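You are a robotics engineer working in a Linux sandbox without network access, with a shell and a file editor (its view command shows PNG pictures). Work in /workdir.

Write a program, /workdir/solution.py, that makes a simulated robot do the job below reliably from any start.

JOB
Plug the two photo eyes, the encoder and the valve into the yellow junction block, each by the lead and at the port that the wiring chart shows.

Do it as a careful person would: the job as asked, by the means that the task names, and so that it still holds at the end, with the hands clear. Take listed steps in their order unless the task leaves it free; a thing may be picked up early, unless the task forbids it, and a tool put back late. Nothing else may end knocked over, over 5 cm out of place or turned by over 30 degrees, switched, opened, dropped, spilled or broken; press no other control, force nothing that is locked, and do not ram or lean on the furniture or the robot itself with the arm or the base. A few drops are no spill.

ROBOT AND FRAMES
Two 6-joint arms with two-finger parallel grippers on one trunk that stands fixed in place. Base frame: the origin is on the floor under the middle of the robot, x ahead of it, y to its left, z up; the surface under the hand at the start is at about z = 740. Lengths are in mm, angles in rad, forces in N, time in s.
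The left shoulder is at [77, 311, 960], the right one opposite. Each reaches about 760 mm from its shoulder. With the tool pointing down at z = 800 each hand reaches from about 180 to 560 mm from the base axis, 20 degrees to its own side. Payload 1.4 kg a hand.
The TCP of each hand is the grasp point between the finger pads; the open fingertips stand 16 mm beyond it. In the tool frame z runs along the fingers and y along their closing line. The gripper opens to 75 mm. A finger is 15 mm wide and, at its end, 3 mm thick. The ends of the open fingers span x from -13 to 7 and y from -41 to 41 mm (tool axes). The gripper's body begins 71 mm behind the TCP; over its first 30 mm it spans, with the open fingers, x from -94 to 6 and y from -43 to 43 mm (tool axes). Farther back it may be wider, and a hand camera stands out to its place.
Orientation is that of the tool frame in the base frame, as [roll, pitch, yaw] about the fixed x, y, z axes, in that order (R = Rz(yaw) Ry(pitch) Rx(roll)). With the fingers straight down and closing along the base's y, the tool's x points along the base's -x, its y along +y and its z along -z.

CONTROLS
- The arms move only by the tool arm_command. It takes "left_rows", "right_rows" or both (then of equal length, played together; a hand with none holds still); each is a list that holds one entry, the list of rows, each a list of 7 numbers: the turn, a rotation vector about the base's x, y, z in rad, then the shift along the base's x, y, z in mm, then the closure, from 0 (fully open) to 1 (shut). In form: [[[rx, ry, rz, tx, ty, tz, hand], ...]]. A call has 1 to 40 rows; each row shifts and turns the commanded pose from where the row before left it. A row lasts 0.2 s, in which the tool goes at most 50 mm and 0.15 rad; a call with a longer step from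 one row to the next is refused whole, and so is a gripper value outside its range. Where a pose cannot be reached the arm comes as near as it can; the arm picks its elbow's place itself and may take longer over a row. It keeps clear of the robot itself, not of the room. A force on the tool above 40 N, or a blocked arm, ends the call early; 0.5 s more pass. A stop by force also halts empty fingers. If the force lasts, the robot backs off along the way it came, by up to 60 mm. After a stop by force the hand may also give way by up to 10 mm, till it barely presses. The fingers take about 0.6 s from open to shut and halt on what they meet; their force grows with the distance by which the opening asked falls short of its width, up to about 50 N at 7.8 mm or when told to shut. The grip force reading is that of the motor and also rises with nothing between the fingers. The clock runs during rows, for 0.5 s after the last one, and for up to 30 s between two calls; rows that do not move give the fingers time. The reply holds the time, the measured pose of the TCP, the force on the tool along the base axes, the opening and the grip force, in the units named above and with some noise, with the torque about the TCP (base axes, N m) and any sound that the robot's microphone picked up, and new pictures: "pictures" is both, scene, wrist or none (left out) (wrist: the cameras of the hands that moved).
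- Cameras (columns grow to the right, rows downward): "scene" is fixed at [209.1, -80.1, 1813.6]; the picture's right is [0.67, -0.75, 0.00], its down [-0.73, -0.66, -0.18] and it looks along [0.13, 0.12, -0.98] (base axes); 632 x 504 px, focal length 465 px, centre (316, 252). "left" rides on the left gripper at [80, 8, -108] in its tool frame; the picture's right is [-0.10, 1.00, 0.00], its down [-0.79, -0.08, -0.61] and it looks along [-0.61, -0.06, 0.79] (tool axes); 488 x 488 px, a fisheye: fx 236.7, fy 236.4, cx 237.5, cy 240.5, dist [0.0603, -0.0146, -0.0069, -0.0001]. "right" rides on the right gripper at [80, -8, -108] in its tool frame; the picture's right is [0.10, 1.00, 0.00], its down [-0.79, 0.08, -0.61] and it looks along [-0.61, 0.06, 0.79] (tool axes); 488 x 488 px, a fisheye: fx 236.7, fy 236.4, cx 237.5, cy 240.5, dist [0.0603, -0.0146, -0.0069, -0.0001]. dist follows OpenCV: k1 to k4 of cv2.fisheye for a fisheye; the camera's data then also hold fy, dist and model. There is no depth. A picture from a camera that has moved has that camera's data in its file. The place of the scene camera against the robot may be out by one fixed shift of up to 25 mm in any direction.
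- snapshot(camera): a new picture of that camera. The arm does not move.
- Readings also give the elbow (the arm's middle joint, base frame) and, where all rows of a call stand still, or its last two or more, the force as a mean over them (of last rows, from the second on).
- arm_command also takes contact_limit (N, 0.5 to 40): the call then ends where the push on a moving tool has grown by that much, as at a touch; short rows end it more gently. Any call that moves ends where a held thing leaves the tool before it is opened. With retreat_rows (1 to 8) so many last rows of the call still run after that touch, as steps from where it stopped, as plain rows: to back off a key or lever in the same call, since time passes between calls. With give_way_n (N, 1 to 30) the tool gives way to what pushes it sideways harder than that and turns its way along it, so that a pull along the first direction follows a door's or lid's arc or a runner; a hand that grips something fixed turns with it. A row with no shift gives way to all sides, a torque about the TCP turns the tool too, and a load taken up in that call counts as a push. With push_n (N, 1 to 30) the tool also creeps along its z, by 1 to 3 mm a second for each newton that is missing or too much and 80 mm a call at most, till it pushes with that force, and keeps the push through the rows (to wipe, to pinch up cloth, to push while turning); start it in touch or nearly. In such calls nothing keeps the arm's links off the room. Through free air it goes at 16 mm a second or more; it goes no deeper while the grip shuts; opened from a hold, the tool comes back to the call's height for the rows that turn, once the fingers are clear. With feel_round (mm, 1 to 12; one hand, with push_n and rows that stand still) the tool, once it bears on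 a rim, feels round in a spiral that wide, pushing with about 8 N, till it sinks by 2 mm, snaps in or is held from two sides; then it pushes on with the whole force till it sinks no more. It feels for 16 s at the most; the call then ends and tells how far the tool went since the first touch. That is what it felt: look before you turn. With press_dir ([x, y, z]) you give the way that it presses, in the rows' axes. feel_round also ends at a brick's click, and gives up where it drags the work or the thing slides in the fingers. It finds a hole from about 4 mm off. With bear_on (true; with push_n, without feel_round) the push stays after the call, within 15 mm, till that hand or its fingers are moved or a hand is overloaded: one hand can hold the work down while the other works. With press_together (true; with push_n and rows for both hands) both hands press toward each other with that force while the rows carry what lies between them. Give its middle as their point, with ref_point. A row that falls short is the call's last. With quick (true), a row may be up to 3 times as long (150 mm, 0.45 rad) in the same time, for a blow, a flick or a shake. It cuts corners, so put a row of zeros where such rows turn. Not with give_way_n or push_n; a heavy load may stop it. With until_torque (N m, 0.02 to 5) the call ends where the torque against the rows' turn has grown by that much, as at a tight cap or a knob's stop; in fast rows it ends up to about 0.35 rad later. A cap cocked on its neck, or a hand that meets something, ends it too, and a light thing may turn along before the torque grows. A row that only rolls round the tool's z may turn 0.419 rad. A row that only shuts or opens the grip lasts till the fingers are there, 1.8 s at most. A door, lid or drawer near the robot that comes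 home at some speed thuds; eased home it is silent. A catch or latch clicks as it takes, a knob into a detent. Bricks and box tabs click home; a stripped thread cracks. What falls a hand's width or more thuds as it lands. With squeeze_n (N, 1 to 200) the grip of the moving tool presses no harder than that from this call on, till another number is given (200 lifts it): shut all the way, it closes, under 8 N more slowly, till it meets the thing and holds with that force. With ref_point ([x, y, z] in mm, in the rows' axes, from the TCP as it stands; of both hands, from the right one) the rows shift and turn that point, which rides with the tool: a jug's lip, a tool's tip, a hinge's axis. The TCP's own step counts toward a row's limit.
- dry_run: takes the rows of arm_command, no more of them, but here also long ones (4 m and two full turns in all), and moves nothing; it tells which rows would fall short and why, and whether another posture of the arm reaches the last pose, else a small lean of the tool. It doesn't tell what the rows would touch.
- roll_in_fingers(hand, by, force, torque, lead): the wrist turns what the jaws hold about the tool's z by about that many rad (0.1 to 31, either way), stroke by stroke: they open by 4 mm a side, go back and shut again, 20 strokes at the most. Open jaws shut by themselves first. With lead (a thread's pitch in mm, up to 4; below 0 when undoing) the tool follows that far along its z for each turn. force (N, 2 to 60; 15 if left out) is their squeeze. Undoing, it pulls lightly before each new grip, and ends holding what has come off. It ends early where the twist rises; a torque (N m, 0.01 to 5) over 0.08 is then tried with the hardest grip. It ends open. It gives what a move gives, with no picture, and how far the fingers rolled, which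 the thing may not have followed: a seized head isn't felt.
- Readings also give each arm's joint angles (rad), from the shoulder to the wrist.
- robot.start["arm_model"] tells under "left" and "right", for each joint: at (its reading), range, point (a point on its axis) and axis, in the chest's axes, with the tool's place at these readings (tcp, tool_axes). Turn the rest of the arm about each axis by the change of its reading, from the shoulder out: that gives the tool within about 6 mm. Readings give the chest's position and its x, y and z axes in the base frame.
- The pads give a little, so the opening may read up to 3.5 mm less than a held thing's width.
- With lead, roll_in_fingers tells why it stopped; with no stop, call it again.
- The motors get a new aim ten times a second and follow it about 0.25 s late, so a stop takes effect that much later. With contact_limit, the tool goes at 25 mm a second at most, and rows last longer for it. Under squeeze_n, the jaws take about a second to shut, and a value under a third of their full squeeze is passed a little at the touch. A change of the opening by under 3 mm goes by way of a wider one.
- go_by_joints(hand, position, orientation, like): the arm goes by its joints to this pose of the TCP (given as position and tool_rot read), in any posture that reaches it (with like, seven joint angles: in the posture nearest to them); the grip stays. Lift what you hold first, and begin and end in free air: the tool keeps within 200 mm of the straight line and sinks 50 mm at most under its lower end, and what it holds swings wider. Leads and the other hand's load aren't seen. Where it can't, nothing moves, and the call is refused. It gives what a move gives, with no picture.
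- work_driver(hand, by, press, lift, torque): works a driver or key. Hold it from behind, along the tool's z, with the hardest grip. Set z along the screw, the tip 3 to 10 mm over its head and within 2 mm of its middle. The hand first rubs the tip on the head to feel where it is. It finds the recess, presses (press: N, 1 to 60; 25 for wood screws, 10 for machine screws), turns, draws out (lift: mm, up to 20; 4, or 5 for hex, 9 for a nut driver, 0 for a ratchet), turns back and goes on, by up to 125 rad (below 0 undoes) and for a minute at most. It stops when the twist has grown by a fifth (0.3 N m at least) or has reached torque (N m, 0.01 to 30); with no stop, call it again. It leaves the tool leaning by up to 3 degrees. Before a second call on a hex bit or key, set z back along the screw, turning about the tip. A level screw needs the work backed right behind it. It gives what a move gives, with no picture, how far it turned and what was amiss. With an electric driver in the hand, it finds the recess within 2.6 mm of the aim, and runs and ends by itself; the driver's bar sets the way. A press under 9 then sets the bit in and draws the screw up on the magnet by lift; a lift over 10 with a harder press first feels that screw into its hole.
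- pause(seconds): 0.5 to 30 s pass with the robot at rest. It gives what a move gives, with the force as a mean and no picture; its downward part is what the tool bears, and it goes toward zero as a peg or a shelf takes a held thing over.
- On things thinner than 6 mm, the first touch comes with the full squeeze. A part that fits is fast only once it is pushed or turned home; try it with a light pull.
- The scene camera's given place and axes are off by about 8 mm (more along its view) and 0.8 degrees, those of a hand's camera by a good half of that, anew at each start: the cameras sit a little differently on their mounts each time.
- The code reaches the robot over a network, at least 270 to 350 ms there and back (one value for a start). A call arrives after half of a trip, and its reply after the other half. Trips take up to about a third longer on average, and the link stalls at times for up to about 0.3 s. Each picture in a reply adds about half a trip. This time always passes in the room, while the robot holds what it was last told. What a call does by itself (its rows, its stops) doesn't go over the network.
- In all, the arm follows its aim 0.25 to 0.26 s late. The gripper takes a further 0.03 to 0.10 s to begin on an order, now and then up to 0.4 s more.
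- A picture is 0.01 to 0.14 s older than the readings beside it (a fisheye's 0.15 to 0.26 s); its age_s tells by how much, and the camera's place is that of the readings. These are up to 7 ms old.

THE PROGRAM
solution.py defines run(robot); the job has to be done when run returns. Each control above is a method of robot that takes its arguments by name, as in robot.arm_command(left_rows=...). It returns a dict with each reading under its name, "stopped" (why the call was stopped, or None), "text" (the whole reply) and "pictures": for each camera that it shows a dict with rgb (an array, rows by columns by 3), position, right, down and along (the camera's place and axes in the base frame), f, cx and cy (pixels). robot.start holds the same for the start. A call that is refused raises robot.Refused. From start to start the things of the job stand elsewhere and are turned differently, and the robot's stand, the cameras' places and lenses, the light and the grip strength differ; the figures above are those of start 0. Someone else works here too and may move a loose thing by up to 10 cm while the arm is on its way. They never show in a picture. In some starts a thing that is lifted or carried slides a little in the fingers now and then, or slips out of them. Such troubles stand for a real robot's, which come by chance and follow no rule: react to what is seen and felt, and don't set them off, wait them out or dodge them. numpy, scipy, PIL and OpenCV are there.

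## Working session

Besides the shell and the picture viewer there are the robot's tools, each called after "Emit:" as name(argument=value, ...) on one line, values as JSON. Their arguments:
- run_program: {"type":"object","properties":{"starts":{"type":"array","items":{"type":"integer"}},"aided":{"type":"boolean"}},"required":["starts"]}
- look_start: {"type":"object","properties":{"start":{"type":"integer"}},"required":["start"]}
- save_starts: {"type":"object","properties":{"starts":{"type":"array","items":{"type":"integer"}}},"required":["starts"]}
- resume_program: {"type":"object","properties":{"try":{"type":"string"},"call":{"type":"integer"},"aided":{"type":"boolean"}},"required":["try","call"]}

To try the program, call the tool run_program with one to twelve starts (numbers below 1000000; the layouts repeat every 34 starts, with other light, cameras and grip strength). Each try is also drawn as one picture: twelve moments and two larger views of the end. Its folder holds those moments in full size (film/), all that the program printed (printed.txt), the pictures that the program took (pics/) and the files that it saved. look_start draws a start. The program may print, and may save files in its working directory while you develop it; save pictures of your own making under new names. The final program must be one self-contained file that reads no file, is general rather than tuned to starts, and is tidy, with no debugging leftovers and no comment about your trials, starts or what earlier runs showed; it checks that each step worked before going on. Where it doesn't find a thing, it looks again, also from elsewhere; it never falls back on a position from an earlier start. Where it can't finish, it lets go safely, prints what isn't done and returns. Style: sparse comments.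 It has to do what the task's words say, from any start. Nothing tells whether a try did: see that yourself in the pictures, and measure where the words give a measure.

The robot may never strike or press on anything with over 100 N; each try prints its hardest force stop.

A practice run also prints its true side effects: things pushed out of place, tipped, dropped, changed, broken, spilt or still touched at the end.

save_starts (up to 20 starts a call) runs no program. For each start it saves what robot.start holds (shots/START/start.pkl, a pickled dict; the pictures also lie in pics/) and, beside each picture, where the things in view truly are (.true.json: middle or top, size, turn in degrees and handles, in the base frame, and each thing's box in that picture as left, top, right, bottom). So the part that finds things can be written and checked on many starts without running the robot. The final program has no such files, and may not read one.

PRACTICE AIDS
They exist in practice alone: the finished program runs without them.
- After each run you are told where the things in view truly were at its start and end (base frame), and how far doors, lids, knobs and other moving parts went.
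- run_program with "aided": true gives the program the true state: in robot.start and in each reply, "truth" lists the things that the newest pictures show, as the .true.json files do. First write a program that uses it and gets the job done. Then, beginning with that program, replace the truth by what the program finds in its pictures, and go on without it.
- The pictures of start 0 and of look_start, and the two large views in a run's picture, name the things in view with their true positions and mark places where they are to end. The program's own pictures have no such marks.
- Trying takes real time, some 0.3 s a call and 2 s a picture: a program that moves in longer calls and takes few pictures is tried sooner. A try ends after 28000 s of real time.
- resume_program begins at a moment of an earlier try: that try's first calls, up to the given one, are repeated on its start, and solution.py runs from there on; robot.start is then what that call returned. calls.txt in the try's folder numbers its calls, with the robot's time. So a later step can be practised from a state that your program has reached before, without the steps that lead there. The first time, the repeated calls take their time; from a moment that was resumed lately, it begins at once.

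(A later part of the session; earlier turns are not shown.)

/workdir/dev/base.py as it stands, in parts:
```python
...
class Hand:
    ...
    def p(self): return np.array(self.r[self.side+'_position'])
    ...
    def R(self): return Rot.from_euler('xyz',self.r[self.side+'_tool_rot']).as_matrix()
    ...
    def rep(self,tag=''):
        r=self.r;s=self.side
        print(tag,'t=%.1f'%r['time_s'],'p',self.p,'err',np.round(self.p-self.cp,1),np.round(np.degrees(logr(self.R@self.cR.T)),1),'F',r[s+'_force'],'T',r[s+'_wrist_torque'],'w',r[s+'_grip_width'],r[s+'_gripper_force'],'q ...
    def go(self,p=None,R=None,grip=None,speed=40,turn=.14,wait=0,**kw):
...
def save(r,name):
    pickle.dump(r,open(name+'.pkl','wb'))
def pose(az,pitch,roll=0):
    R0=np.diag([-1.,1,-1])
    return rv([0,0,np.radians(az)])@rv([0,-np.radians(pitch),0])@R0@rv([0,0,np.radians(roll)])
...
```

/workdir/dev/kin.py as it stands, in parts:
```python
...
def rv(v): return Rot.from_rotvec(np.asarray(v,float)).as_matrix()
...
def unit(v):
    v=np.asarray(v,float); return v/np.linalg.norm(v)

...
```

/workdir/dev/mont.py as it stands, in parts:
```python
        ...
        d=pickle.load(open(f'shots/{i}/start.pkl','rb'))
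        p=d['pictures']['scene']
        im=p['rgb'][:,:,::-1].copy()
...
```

```bash
cd /workdir; ls runs/004_start0 runs/004_start0/pics; cat > dev/show.py <<'E'
import sys,pickle,cv2,numpy as np,glob
# usage: show.py out cols scale [crop x0,y0,x1,y1] files...
out,cols,sc=sys.argv[1],int(sys.argv[2]),float(sys.argv[3]);a=sys.argv[4:]
crop=None
if ',' in a[0]: crop=[int(v) for v in a[0].split(',')];a=a[1:]
ims=[]
for f in a:
    if f.endswith('.pkl'):
        L=[p['rgb'][:,:,::-1] for p in pickle.load(open(f,'rb'))['pictures'].values()]
    else: L=[cv2.imread(f)]
    for im in L:
        if crop: im=im[crop[1]:crop[3],crop[0]:crop[2]]
        im=cv2.resize(im,None,fx=sc,fy=sc,interpolation=cv2.INTER_CUBIC if sc>1 else cv2.INTER_AREA)
        cv2.putText(im,f.split('/')[-1][:-4],(3,14),0,.5,(0,255,255),1)
        ims.append(im)
h=max(i.shape[0] for i in ims);w=max(i.shape[1] for i in ims)
ims=[cv2.copyMakeBorder(i,0,h-i.shape[0],0,w-i.shape[1],0) for i in ims]
while len(ims)%cols: ims.append(ims[0]*0)
cv2.imwrite('view/'+out+'.png',np.vstack([np.hstack(ims[k:k+cols]) for k in range(0,len(ims),cols)]))
E
python3 dev/show.py a 3 1.2 runs/004_start0/a?.pkl
```

```text
runs/004_start0:
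a1.pkl
a2.pkl
a3.pkl
a4.pkl
a5.pkl
a6.pkl
a7.pkl
a8.pkl
a9.pkl
calls.txt
film
film.png
pics
printed.txt
solution.py

runs/004_start0/pics:
000_left.json
000_left.png
000_right.json
000_right.png
000_scene.json
000_scene.png
002_left.json
002_left.png
004_left.json
004_left.png
007_left.json
007_left.png
010_left.json
010_left.png
012_left.json
012_left.png
015_left.json
015_left.png
017_left.json
017_left.png
021_right.json
021_right.png
024_right.json
024_right.png
```

View /workdir/view/a.png

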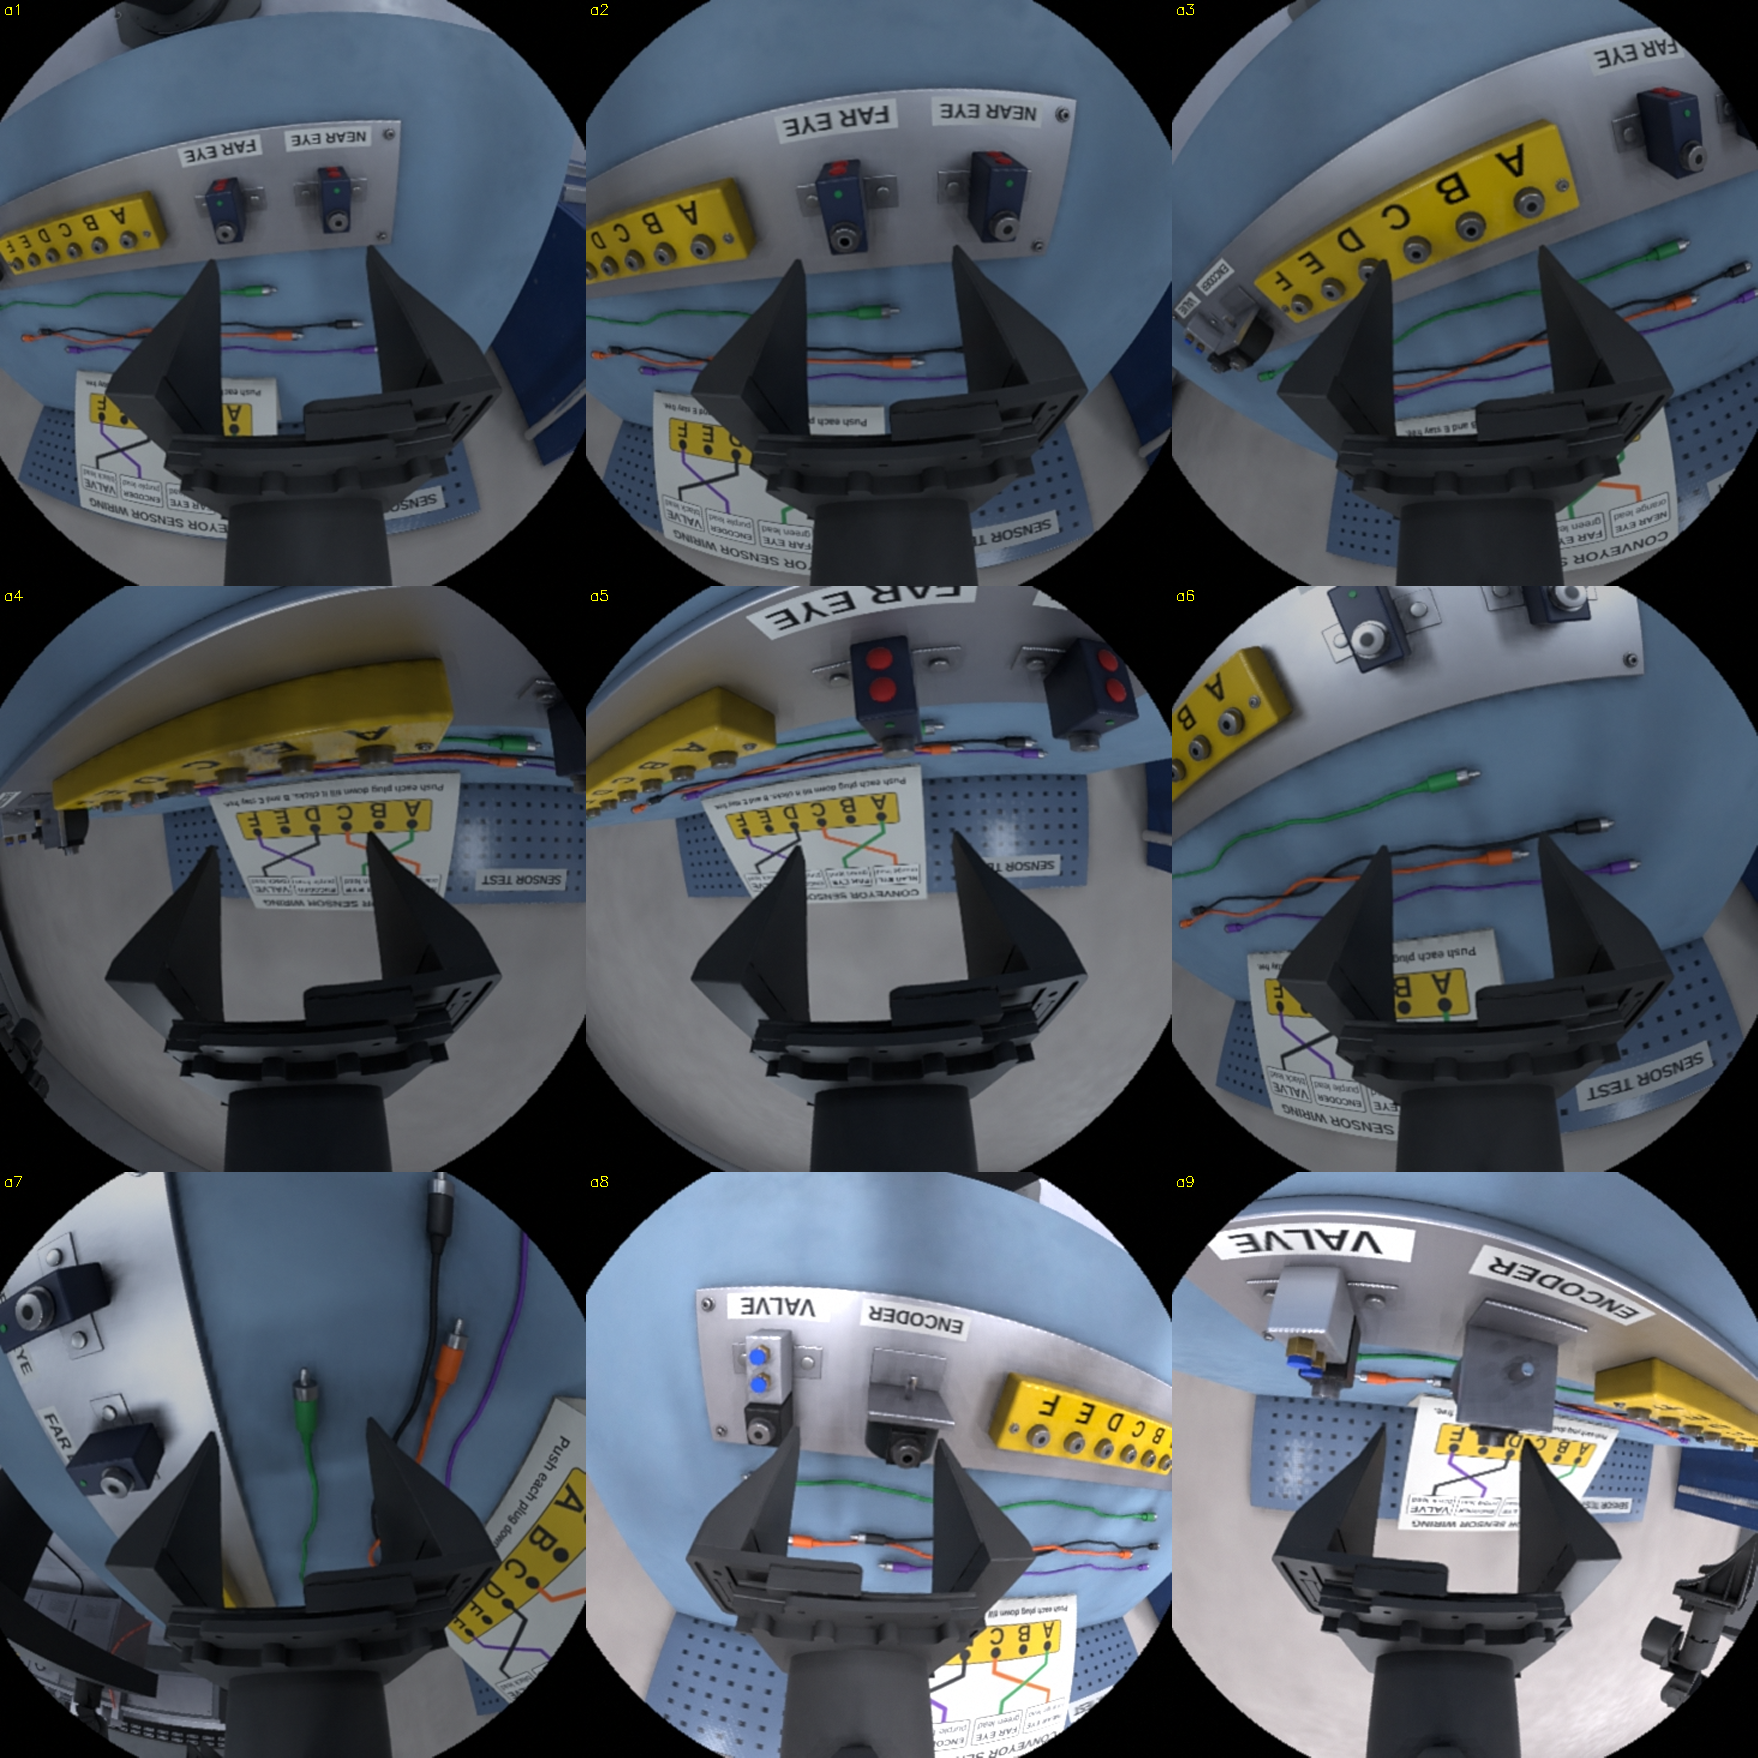

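```bash
cd /workdir; cat > dev/cam.py <<'E'
import cv2
class Cam:
    def __init__(s,p):
        s.rgb=p['rgb']; s.t=np.array(p['position'],float)
        s.R=Rot.from_matrix(np.c_[p['right'],p['down'],p['along']]).as_matrix()
        s.f=np.array([p['f'],p.get('fy',p['f'])]); s.c=np.array([p['cx'],p['cy']],float)
        s.k=np.array(p['dist'],float) if p.get('model')=='fisheye' else None
    def pix(s,v):
        v=np.asarray(v,float)
        if s.k is None: return v[...,:2]/np.maximum(v[...,2:],1e-6)*s.f+s.c
        r=np.hypot(v[...,0],v[...,1])+1e-12; th=np.arctan2(r,v[...,2]); t2=th*th; k=s.k
        d=th*(1+t2*(k[0]+t2*(k[1]+t2*(k[2]+t2*k[3]))))
        return v[...,:2]*(d/r)[...,None]*s.f+s.c
    def proj(s,P): return s.pix((np.asarray(P,float)-s.t)@s.R)
    def cray(s,uv):
        m=(np.asarray(uv,float)-s.c)/s.f
        if s.k is None: v=np.concatenate([m,np.ones_like(m[...,:1])],-1)
        else:
            d=np.hypot(m[...,0],m[...,1])+1e-12; th=d.copy(); k=s.k
            for _ in range(8):
                t2=th*th; th=d/(1+t2*(k[0]+t2*(k[1]+t2*(k[2]+t2*k[3]))))
            v=np.concatenate([m*(np.sin(th)/d)[...,None],np.cos(th)[...,None]],-1)
        return v/np.linalg.norm(v,axis=-1,keepdims=True)
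    def ray(s,uv): return s.cray(uv)@s.R.T
    def onz(s,uv,z):
        v=s.ray(uv); return s.t+v*((z-s.t[2])/v[...,2])[...,None]
    def warp(s,P):
        uv=s.proj(P).astype(np.float32)
        return cv2.remap(s.rgb,uv[...,0],uv[...,1],cv2.INTER_CUBIC)
E
cat > dev/lib.py <<'E'
exec(open('/workdir/dev/kin.py').read()); exec(open('/workdir/dev/base.py').read()); exec(open('/workdir/dev/cam.py').read())
def ld(f,c=None):
    r=pickle.load(open(f,'rb')); P=r['pictures']; return Cam(P[c] if c else list(P.values())[0])
def wr(n,im): cv2.imwrite('/workdir/view/'+n+'.png',np.ascontiguousarray(im[:,:,::-1]))
def grid(c0,ex,ey,w,h,s):
    u=(np.arange(int(w*s))+.5)/s-w/2; v=(np.arange(int(h*s))+.5)/s-h/2
    return np.asarray(c0,float)+u[None,:,None]*np.asarray(ex,float)+v[:,None,None]*np.asarray(ey,float)
def gam(im,g=.7): return (255*(im/255.)**g).astype(np.uint8)
E
cat > dev/t2.py <<'E'
exec(open('/workdir/dev/lib.py').read())
c=ld('runs/004_start0/a7.pkl')
print(c.t,c.onz([255,178],747), c.onz([375,158],747))
a=c.warp(grid(c.onz([255,188],747),[0,-1,0],[-1,0,0],80,30,12))
b=c.warp(grid(c.onz([373,165],747),[0,-1,0],[-1,0,0],80,30,12))
def tick(a):
    for k in range(0,a.shape[1],60): a[:8 if k%120 else 20,k]=255
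    for k in range(0,a.shape[0],60): a[k,:8 if k%120 else 20]=255
    return gam(a)
c=ld('runs/004_start0/a3.pkl')
d=c.warp(grid(c.onz([270,180],778),[0,-1,0],[-1,0,0],80,30,12))
c=ld('runs/004_start0/a4.pkl')
e=cv2.resize(c.rgb[110:170,200:360],None,fx=6,fy=6,interpolation=cv2.INTER_CUBIC)
wr('a',np.vstack([np.hstack([tick(a),tick(b)]),np.hstack([tick(d),gam(e)])]))
E
python3 dev/t2.py
```

```text
[553.3 292.6 892.5] [558.28 225.63 747.  ] [642.73 237.57 747.  ]
```

View /workdir/view/a.png

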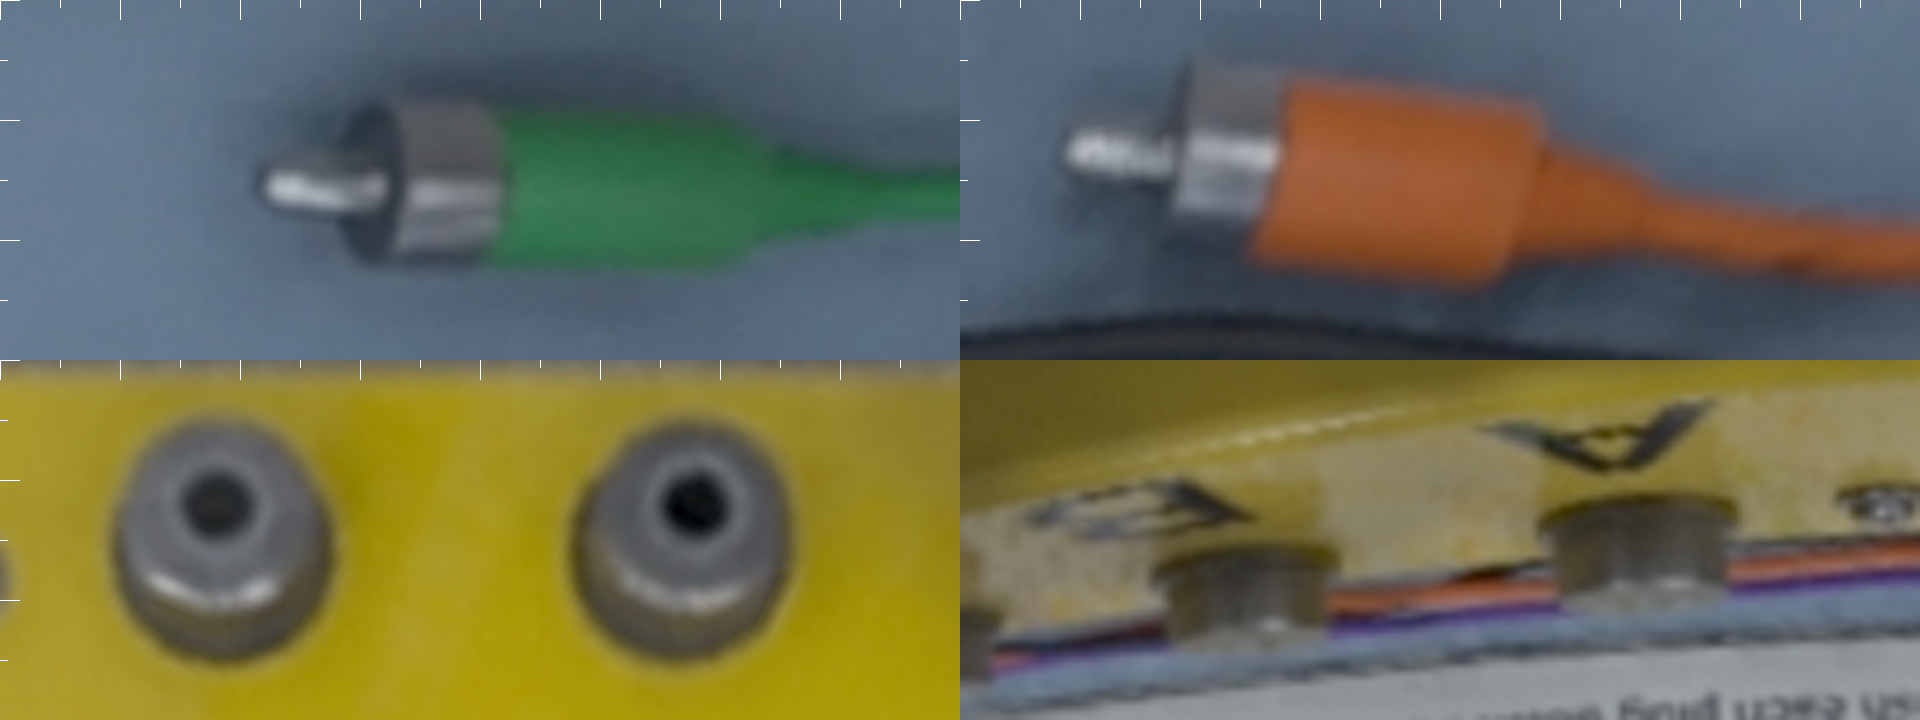

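```bash
cd /workdir; cat >> dev/base.py <<'E'
def graspR(d,alpha,lean):
    """d: tip direction; lean: vector along which the fingers come down"""
    d=unit(d); n=unit(lean-d*(lean@d)); a=np.radians(alpha)
    z=np.cos(a)*d+np.sin(a)*n; x=np.sin(a)*d-np.cos(a)*n
    return np.c_[x,np.cross(z,x),z]
def lean(b): return np.array([np.sin(np.radians(b)),0,-np.cos(np.radians(b))])
def things(r,name): return [t for t in r.get('truth',[]) if t['name']==name]
def G(w): return 1-w/75.
E
cat > dev/e2.py <<'E'
def run(robot):
    L=Hand(robot,'left');Rr=Hand(robot,'right')
    def shot(name,cam):
        r=robot.snapshot(camera=cam); save(r,name); 
        print('   ',name,[(t['centre'],t['yaw'],t['tilt']) for t in things(r,'green plug')])
        return r
    print(type(robot.start['truth']))
    Rr.go([500,-20,830],graspR([0,1,0],90,lean(0))@np.eye(3) if 0 else pose(50,10),wait=2);Rr.rep()
    R=graspR([0,1,0],60,lean(12))
    c=np.array([556,206,747.])
    low=np.array([-6,0,16.])
    L.go([480,230,880],R,grip=G(34),wait=2);L.rep()
    L.go(c+[0,0,25]-R@low,R,wait=2);L.rep(); shot('b1','left'); shot('b2','right')
    L.go(c+[0,0,-12]-R@low,R,speed=3,wait=2,contact_limit=8);L.rep(); print(L.r['text']); shot('b3','left'); shot('b4','right');shot('b5','scene')
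E
cat dev/kin.py dev/base.py dev/e2.py > solution.py
```

```text
(no output)
```

Emit:
run_program(starts=[0], aided=true)

```text
start 0: the program ran to its end; ended at 14 s after 9 calls; force stops 0; side effects: none; picture: runs/005_start0/film.png
truly, at the start (base frame, mm): orange lead middle [632.0, -25.0, 744.0]; orange plug middle [644.0, 232.0, 747.0], turned 173.0 degrees; orange plug middle [628.0, -282.0, 747.0], turned -1.0 degrees; green lead middle [550.0, -54.0, 743.0]; green plug middle [556.0, 206.0, 747.0], turned -1.0 degrees; green plug middle [543.0, -313.0, 747.0], turned 178.0 degrees; purple lead middle [678.0, 94.0, 743.0]; purple plug middle [695.0, 353.0, 747.0], turned 176.0 degrees; purple plug middle [662.0, -165.0, 747.0], turned -3.0 degrees; black lead middle [620.0, 56.0, 744.0]; black plug middle [630.0, 314.0, 746.0], turned -5.0 degrees; black plug middle [611.0, -203.0, 747.0], turned -180.0 degrees
truly, at the end (base frame, mm): orange lead middle [632.0, -25.0, 744.0]; orange plug middle [644.0, 232.0, 747.0], turned 173.0 degrees; orange plug middle [628.0, -282.0, 747.0], turned -1.0 degrees; green lead middle [550.0, -54.0, 743.0]; green plug middle [556.0, 206.0, 747.0], turned -1.0 degrees; green plug middle [543.0, -313.0, 747.0], turned 178.0 degrees; purple lead middle [678.0, 94.0, 743.0]; purple plug middle [695.0, 353.0, 747.0], turned 176.0 degrees; purple plug middle [662.0, -165.0, 747.0], turned -3.0 degrees; black lead middle [620.0, 56.0, 744.0]; black plug middle [630.0, 314.0, 746.0], turned -5.0 degrees; black plug middle [611.0, -203.0, 747.0], turned -180.0 degrees; wiring chart middle [846.0, -16.0, 873.0], turned -94.0 degrees
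<class 'list'>
 t=4.0 p [502.7 -17.7 832.9] err [2.7 2.3 2.9] [ 0.4 -0.9 -0.3] F [-1.4, -0.8, 0.2] T [0.03, 0.03, 0.01] w 75.2 0.1 q [ 0.58  1.31  0.3   1.34  1.52 -0.29] 
 t=7.6 p [479.3 229.1 881.4] err [-0.7 -0.9  1.4] [-0.3  0.1  0.2] F [-1.2, 0.5, 0.0] T [-0.03, 0.02, 0.04] w 33.7 0.0 q [ 0.45  0.77  1.35  1.1   2.12 -1.04] 
 t=8.7 p [484.8 226.8 873.4] err [-67.7  23.6  84.9] [-0.2  0.3  0.2] F [-0.7, 0.9, 1.3] T [0.01, 0.03, -0.01] w 33.7 0.0 q [ 0.45  0.8   1.31  1.09  2.12 -1.04] 
    b1 [([556.0, 206.0, 747.0], -1.0, 90), ([543.0, -313.0, 747.0], 178.0, 90)]
    b2 [([556.0, 206.0, 747.0], -1.0, 90), ([543.0, -313.0, 747.0], 178.0, 90)]
 t=12.6 p [486.  226.7 861.5] err [-66.5  23.5 110. ] [-0.2  0.3  0.2] F [-1.1, -0.9, -0.7] T [-0.03, 0.0, 0.03] w 33.7 0.1 q [ 0.45  0.82  1.33  1.06  2.12 -1.04] 
time_s: 12.6
left_position: [486.0, 226.7, 861.5]
left_tool_rot: [2.908, -0.508, 1.691]
left_force: [-1.1, -0.9, -0.7]
left_wrist_torque: [-0.03, 0.0, 0.03]
left_grip_width: 33.7
left_gripper_force: 0.1
left_joint angles: [0.45, 0.824, 0.0, 1.328, 1.061, 2.121, -1.04]
left_elbow: [252.9, 208.5, 1141.2]
left hand out of reach, approached as far as the arm can: row 10 (row 10: the arm would meet the other arm; short by 3.0 mm and 0.0 rad)
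right_position: [498.4, -20.1, 828.4]
right_tool_rot: [3.138, 0.166, -2.262]
right_force: [-0.1, 0.5, -0.5]
right_wrist_torque: [-0.02, -0.04, 0.04]
right_grip_width: 75.2
right_gripper_force: 0.0
right_joint angles: [0.576, 1.342, 0.0, 0.258, 1.384, 1.518, -0.3]
right_elbow: [292.0, -149.3, 1019.8]
left joints allow a turn about the tool's z of: [0.873, 0.0]
chest position: [-0.1, 0.0, 960.2]
chest axes: [[1.0, 0.0, 0.0], [0.0, 1.0, 0.0], [0.0, 0.0, 1.0]]
    b3 [([556.0, 206.0, 747.0], -1.0, 90), ([543.0, -313.0, 747.0], 178.0, 90)]
    b4 [([556.0, 206.0, 747.0], -1.0, 90), ([543.0, -313.0, 747.0], 178.0, 90)]
    b5 [([556.0, 206.0, 747.0], -1.0, 90), ([543.0, -313.0, 747.0], 178.0, 90)]
```

```bash
cd /workdir; cat > dev/e2.py <<'E'
def run(robot):
    L=Hand(robot,'left');Rr=Hand(robot,'right')
    def shot(name,cam):
        r=robot.snapshot(camera=cam); save(r,name); 
        print('   ',name,[(t['centre'],t['yaw'],t['tilt']) for t in things(r,'green plug')])
        return r
    R=graspR([0,1,0],60,lean(12))
    c=np.array([556,206,747.])
    low=np.array([-6,0,16.])
    L.go([480,230,880],R,grip=G(34),wait=2);L.rep()
    L.go(c+[0,0,25]-R@low,R,wait=2);L.rep(); shot('b1','left')
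    L.go(c+[0,0,-12]-R@low,R,speed=3,wait=2,contact_limit=8);L.rep(); print(L.r['text']); shot('b3','left');shot('b5','scene')
    L.go(grip=1,wait=5);L.rep(); shot('b6','left')
    L.go(L.cp+[0,0,60],speed=15,wait=2);L.rep(); shot('b7','left')
    L.go([480,200,880],pose(-10,60),wait=2);L.rep(); shot('b8','left');shot('b9','scene')
    Rr.go([440,60,880],rv([np.radians(65),0,0])@pose(90,0),wait=2);Rr.rep();print(Rr.r['text']);shot('c1','right')
E
cat dev/kin.py dev/base.py dev/e2.py > solution.py
```

```text
(no output)
```

Emit:
run_program(starts=[0], aided=true)

```text
start 0: the program ran to its end; ended at 26 s after 15 calls; force stops 0; side effects: test green lead a is still touched; picture: runs/006_start0/film.png
truly, at the start (base frame, mm): orange lead middle [632.0, -25.0, 744.0]; orange plug middle [644.0, 232.0, 747.0], turned 173.0 degrees; orange plug middle [628.0, -282.0, 747.0], turned -1.0 degrees; green lead middle [550.0, -54.0, 743.0]; green plug middle [556.0, 206.0, 747.0], turned -1.0 degrees; green plug middle [543.0, -313.0, 747.0], turned 178.0 degrees; purple lead middle [678.0, 94.0, 743.0]; purple plug middle [695.0, 353.0, 747.0], turned 176.0 degrees; purple plug middle [662.0, -165.0, 747.0], turned -3.0 degrees; black lead middle [620.0, 56.0, 744.0]; black plug middle [630.0, 314.0, 746.0], turned -5.0 degrees; black plug middle [611.0, -203.0, 747.0], turned -180.0 degrees
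truly, at the end (base frame, mm): orange lead middle [632.0, -25.0, 744.0]; orange plug middle [644.0, 232.0, 747.0], turned 173.0 degrees; orange plug middle [628.0, -282.0, 747.0], turned -1.0 degrees; green lead middle [515.0, 22.0, 843.0]; green plug middle [487.0, 196.0, 893.0], turned -33.0 degrees; green plug middle [538.0, -202.0, 747.0], turned -175.0 degrees; purple lead middle [678.0, 94.0, 743.0]; purple plug middle [695.0, 353.0, 747.0], turned 176.0 degrees; purple plug middle [662.0, -165.0, 747.0], turned -3.0 degrees; black lead middle [620.0, 56.0, 744.0]; black plug middle [630.0, 314.0, 746.0], turned -5.0 degrees; black plug middle [611.0, -203.0, 747.0], turned -180.0 degrees; wiring chart middle [846.0, -16.0, 873.0], turned -94.0 degrees
force: 0.0
right_joint angles: [-0.583, 0.082, 0.0, 1.768, 1.29, 1.578, -0.583]
right_elbow: [97.3, -322.3, 1220.6]
left joints allow a turn about the tool's z of: [0.873, -0.524]
chest position: [-0.1, 0.0, 960.2]
chest axes: [[1.0, 0.0, 0.0], [0.0, 1.0, 0.0], [0.0, 0.0, 1.0]]
stopped in row 14 (left hand): the force on the tool changed by as much as was asked; the commanded pose now lies on the row's line, as far along as the tool got
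    b3 [([556.0, 206.0, 747.0], -1.0, 90), ([543.0, -313.0, 747.0], 178.0, 90)]
    b5 [([556.0, 206.0, 747.0], -1.0, 90), ([543.0, -313.0, 747.0], 178.0, 90)]
 t=12.8 p [552.2 203.  760.7] err [-0.3 -0.2  9.2] [ 0.3  0.  -0.1] F [2.1, -1.3, 0.3] T [-0.01, -0.03, -0.02] w 11.9 50.2 q [ 0.44  1.34  0.74  1.12  2.13 -1.06] 
    b6 [([551.0, 206.0, 747.0], -178.0, 90), ([544.0, -313.0, 747.0], -1.0, 90)]
 t=15.3 p [552.2 203.2 819.2] err [-0.3  0.   7.7] [ 0.3  0.  -0.1] F [0.2, 0.5, -0.8] T [0.05, 0.0, 0.01] w 11.9 50.4 q [ 0.44  1.24  0.7   1.26  2.13 -1.06] 
    b7 [([551.0, 207.0, 805.0], -177.0, 90), ([544.0, -306.0, 747.0], -2.0, 90)]
 t=19.9 p [478.2 200.8 888. ] err [-1.8  0.8  8. ] [ 0.1  0.7 -0.4] F [1.0, -0.9, 0.0] T [0.03, -0.01, -0.02] w 11.9 49.8 q [ 0.25  0.16  2.4  -0.45  1.63  0.04] 
    b8 [([487.0, 195.0, 893.0], -33.0, 2), ([538.0, -202.0, 747.0], -175.0, 90)]
    b9 [([487.0, 195.0, 893.0], -33.0, 2), ([538.0, -202.0, 747.0], -175.0, 90)]
 t=25.1 p [440.5  59.6 879.3] err [ 0.5 -0.4 -0.7] [-0.1  0.  -0.3] F [-1.1, 0.0, 0.0] T [-0.01, 0.01, -0.01] w 75.2 0.1 q [ 0.54  0.63  1.75 -0.07  0.68 -0.61] 
time_s: 25.1
left_position: [478.1, 201.0, 887.9]
left_tool_rot: [3.141, 1.035, 2.96]
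left_force: [0.4, -0.8, 0.2]
left_mean force: [0.79, -0.27, -0.53]
left_wrist_torque: [0.02, 0.04, 0.01]
left_grip_width: 11.9
left_gripper_force: 50.1
left_joint angles: [0.253, 0.159, 0.0, 2.403, -0.454, 1.632, 0.037]
left_elbow: [119.7, 283.6, 1218.9]
right_position: [440.5, 59.6, 879.3]
right_tool_rot: [3.14, 1.133, -1.578]
right_force: [-1.1, 0.0, 0.0]
right_mean force: [-1.89, -0.33, 0.67]
right_wrist_torque: [-0.01, 0.01, -0.01]
right_grip_width: 75.2
right_gripper_force: 0.1
right_joint angles: [0.539, 0.627, 0.0, 1.747, -0.068, 0.684, -0.609]
right_elbow: [210.7, -209.3, 1175.5]
right joints allow a turn about the tool's z of: [2.793, -1.396]
chest position: [-0.1, 0.0, 960.2]
chest axes: [[1.0, 0.0, 0.0], [0.0, 1.0, 0.0], [0.0, 0.0, 1.0]]
    c1 [([487.0, 196.0, 893.0], -33.0, 2), ([538.0, -202.0, 747.0], -175.0, 90)]
```

```bash
cd /workdir; head -8 runs/006_start0/printed.txt; cd runs/006_start0; cat calls.txt | cut -c1-150; cd ../..; python3 dev/show.py a 3 1 runs/006_start0/{b3,b6,b7,b8,b9,c1}.pkl
```

```text
 t=3.5 p [479.3 231.4 880.2] err [-0.7  1.4  0.2] [-0.2  0.2  0.2] F [-1.6, 1.1, 0.9] T [-0.01, -0.01, 0.05] w 33.5 0.0 q [ 0.45  0.76  1.35  1.09  2.12 -1.04] 
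 t=5.4 p [552.2 202.6 791. ] err [-0.3 -0.6  2.5] [-0.2  0.3  0.2] F [0.0, -0.5, 0.6] T [0.0, 0.02, -0.02] w 33.5 0.1 q [ 0.44  1.29  0.72  1.2   2.12 -1.06] 
    b1 [([556.0, 206.0, 747.0], -1.0, 90), ([543.0, -313.0, 747.0], 178.0, 90)]
 t=9.5 p [552.  203.  761.4] err [-0.5 -0.2  9.9] [ 0.6  0.1 -0.1] F [0.6, -2.6, 1.6] T [0.03, 0.05, 0.02] w 33.5 0.0 q [ 0.44  1.34  0.73  1.13  2.14 -1.06] stopped in row 14 (left hand): the force on the tool changed by as much as was asked; the commanded pose now lies on the row's line, as far along as the tool got
time_s: 9.5
left_position: [552.0, 203.0, 761.4]
left_tool_rot: [2.901, -0.522, 1.689]
left_force: [0.6, -2.6, 1.6]
1 3.5 s arm_command
2 5.4 s arm_command
3 5.7 s snapshot
4 9.5 s arm_command
5 9.8 s snapshot
6 10.3 s snapshot
7 12.8 s arm_command
8 13.1 s snapshot
9 15.3 s arm_command
10 15.7 s snapshot
11 19.9 s arm_command
12 20.2 s snapshot
13 20.7 s snapshot
14 25.1 s arm_command
15 25.5 s snapshot
```

View /workdir/view/a.png

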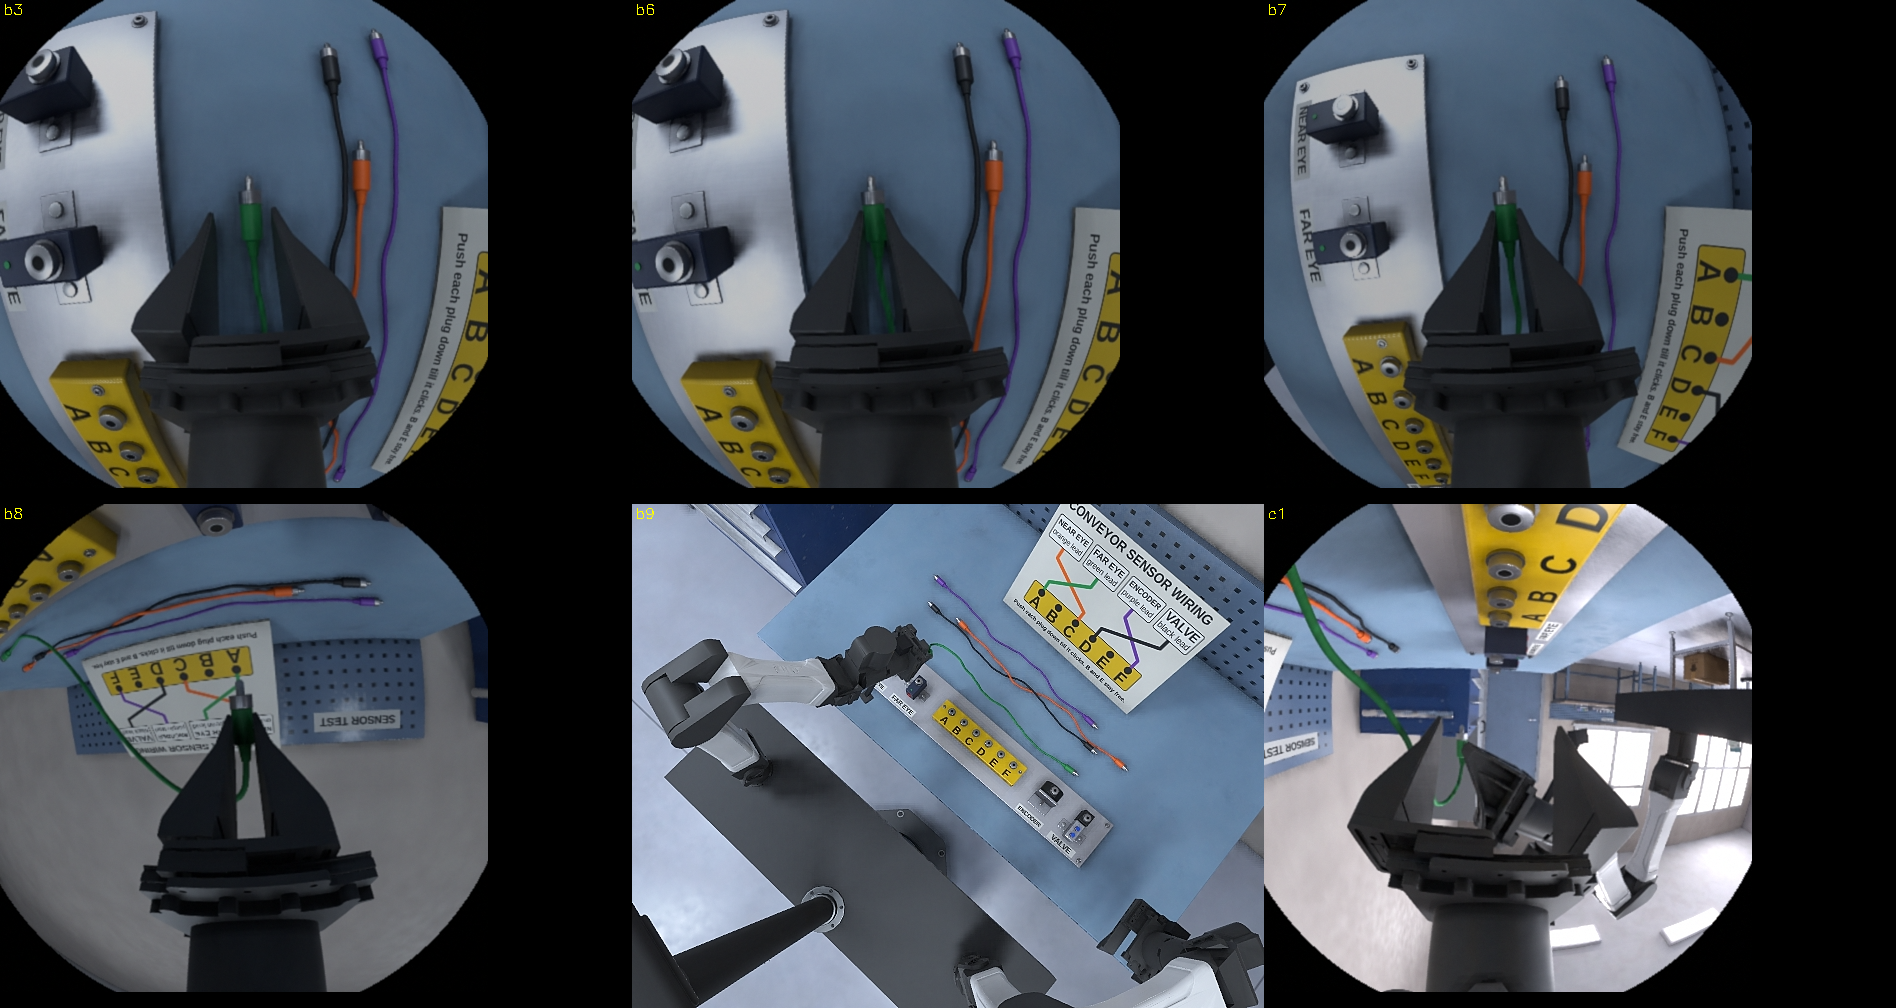

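```bash
cd /workdir; python3 - <<'E'
exec(open('/workdir/dev/lib.py').read())
c=ld('runs/006_start0/c1.pkl')
a=cv2.resize(c.rgb[215:335,160:300],None,fx=6,fy=6,interpolation=cv2.INTER_CUBIC)
c=ld('runs/006_start0/b8.pkl')
b=cv2.resize(c.rgb[160:280,195:285],None,fx=6,fy=6,interpolation=cv2.INTER_CUBIC)
c=ld('runs/006_start0/b7.pkl')
d=cv2.resize(c.rgb[160:280,195:285],None,fx=6,fy=6,interpolation=cv2.INTER_CUBIC)
wr('a',gam(np.hstack([a,b,d])))
E
```

```text
(no output)
```

View /workdir/view/a.png

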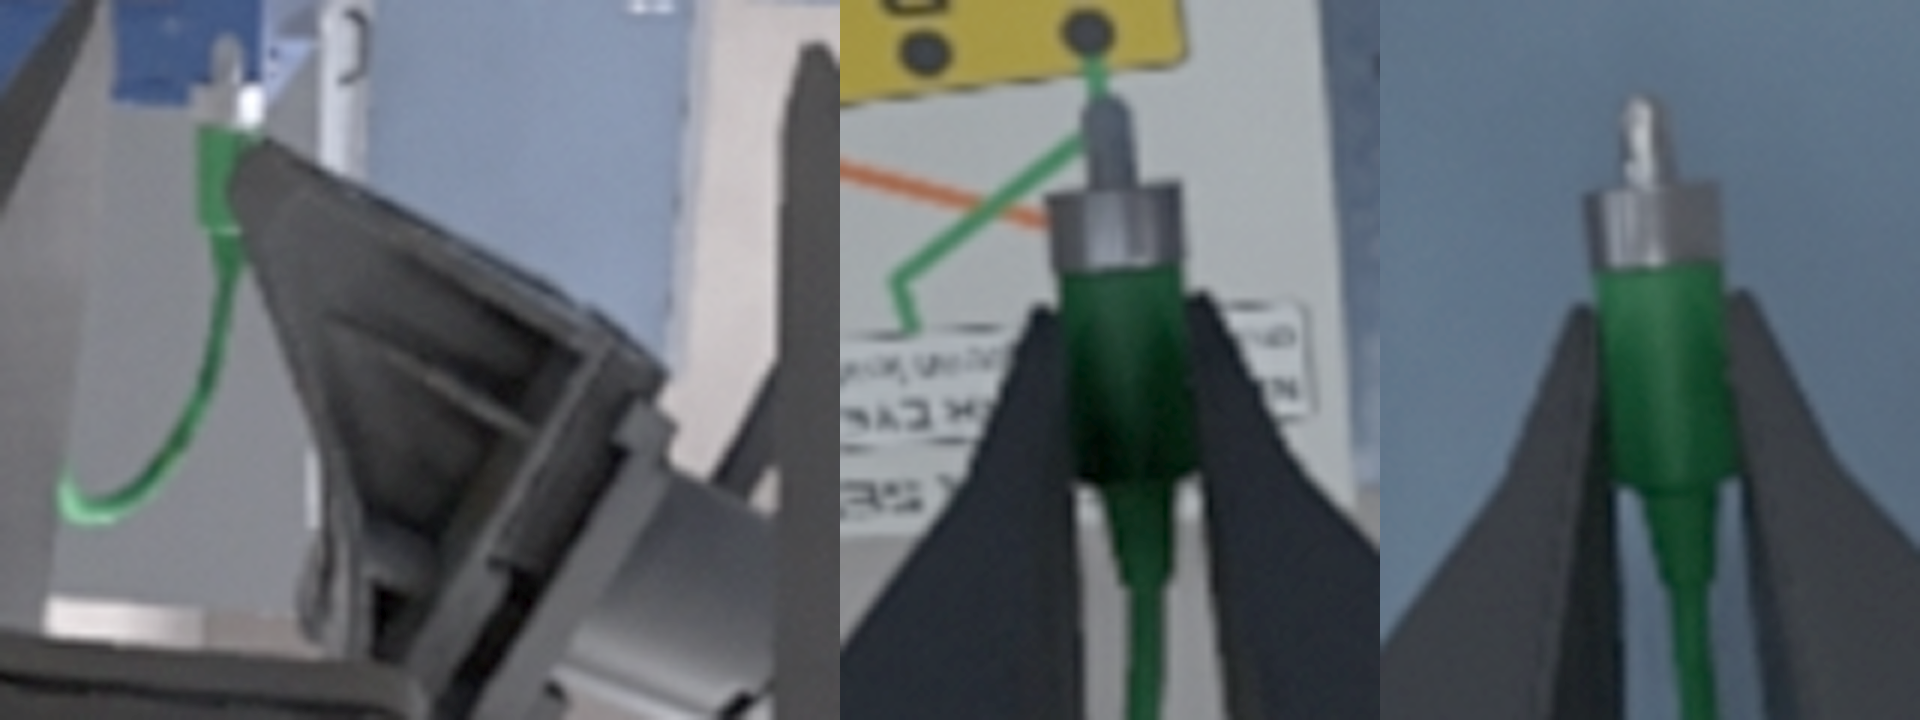

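```bash
cd /workdir; cat > dev/e3.py <<'E'
def run(robot):
    L=Hand(robot,'left');Rr=Hand(robot,'right')
    k=0
    def shot(h,p,R):
        nonlocal k
        h.go(p,R,wait=1,pictures='wrist'); save(h.r,'p%02d'%k); k+=1; h.rep()
    save(robot.start,'start')
    for h,s in ((L,1),(Rr,-1)):
        shot(h,[480,s*280,920],pose(0,0))
        shot(h,[520,s*260,860],pose(0,0))
        shot(h,[520,s*180,860],pose(-s*10,0))
        shot(h,[510,s*60,850],pose(-s*20,0))
        shot(h,[500,s*0,900],pose(-s*30,10))
        shot(h,[480,s*20,850],pose(-s*30,30))
        shot(h,[465,s*20,825],pose(-s*30,55))
        shot(h,[465,s*90,825],pose(-s*20,55))
        shot(h,[470,s*190,845],pose(-s*10,55))
        shot(h,[470,s*270,845],pose(0,55))
        shot(h,[480,s*230,860],pose(0,30))
        shot(h,[480,s*260,860],rv([-s*.7,0,0])@pose(-s*90,0))
        shot(h,[480,s*120,860],rv([-s*.7,0,0])@pose(-s*90,0))
        h.go([400,s*350,920],pose(0,0))
        h.go([270,s*450,970],pose(0,0))
    save(robot.snapshot(camera='scene'),'scene')
E
cat dev/kin.py dev/base.py dev/e3.py > solution.py
```

```text
(no output)
```

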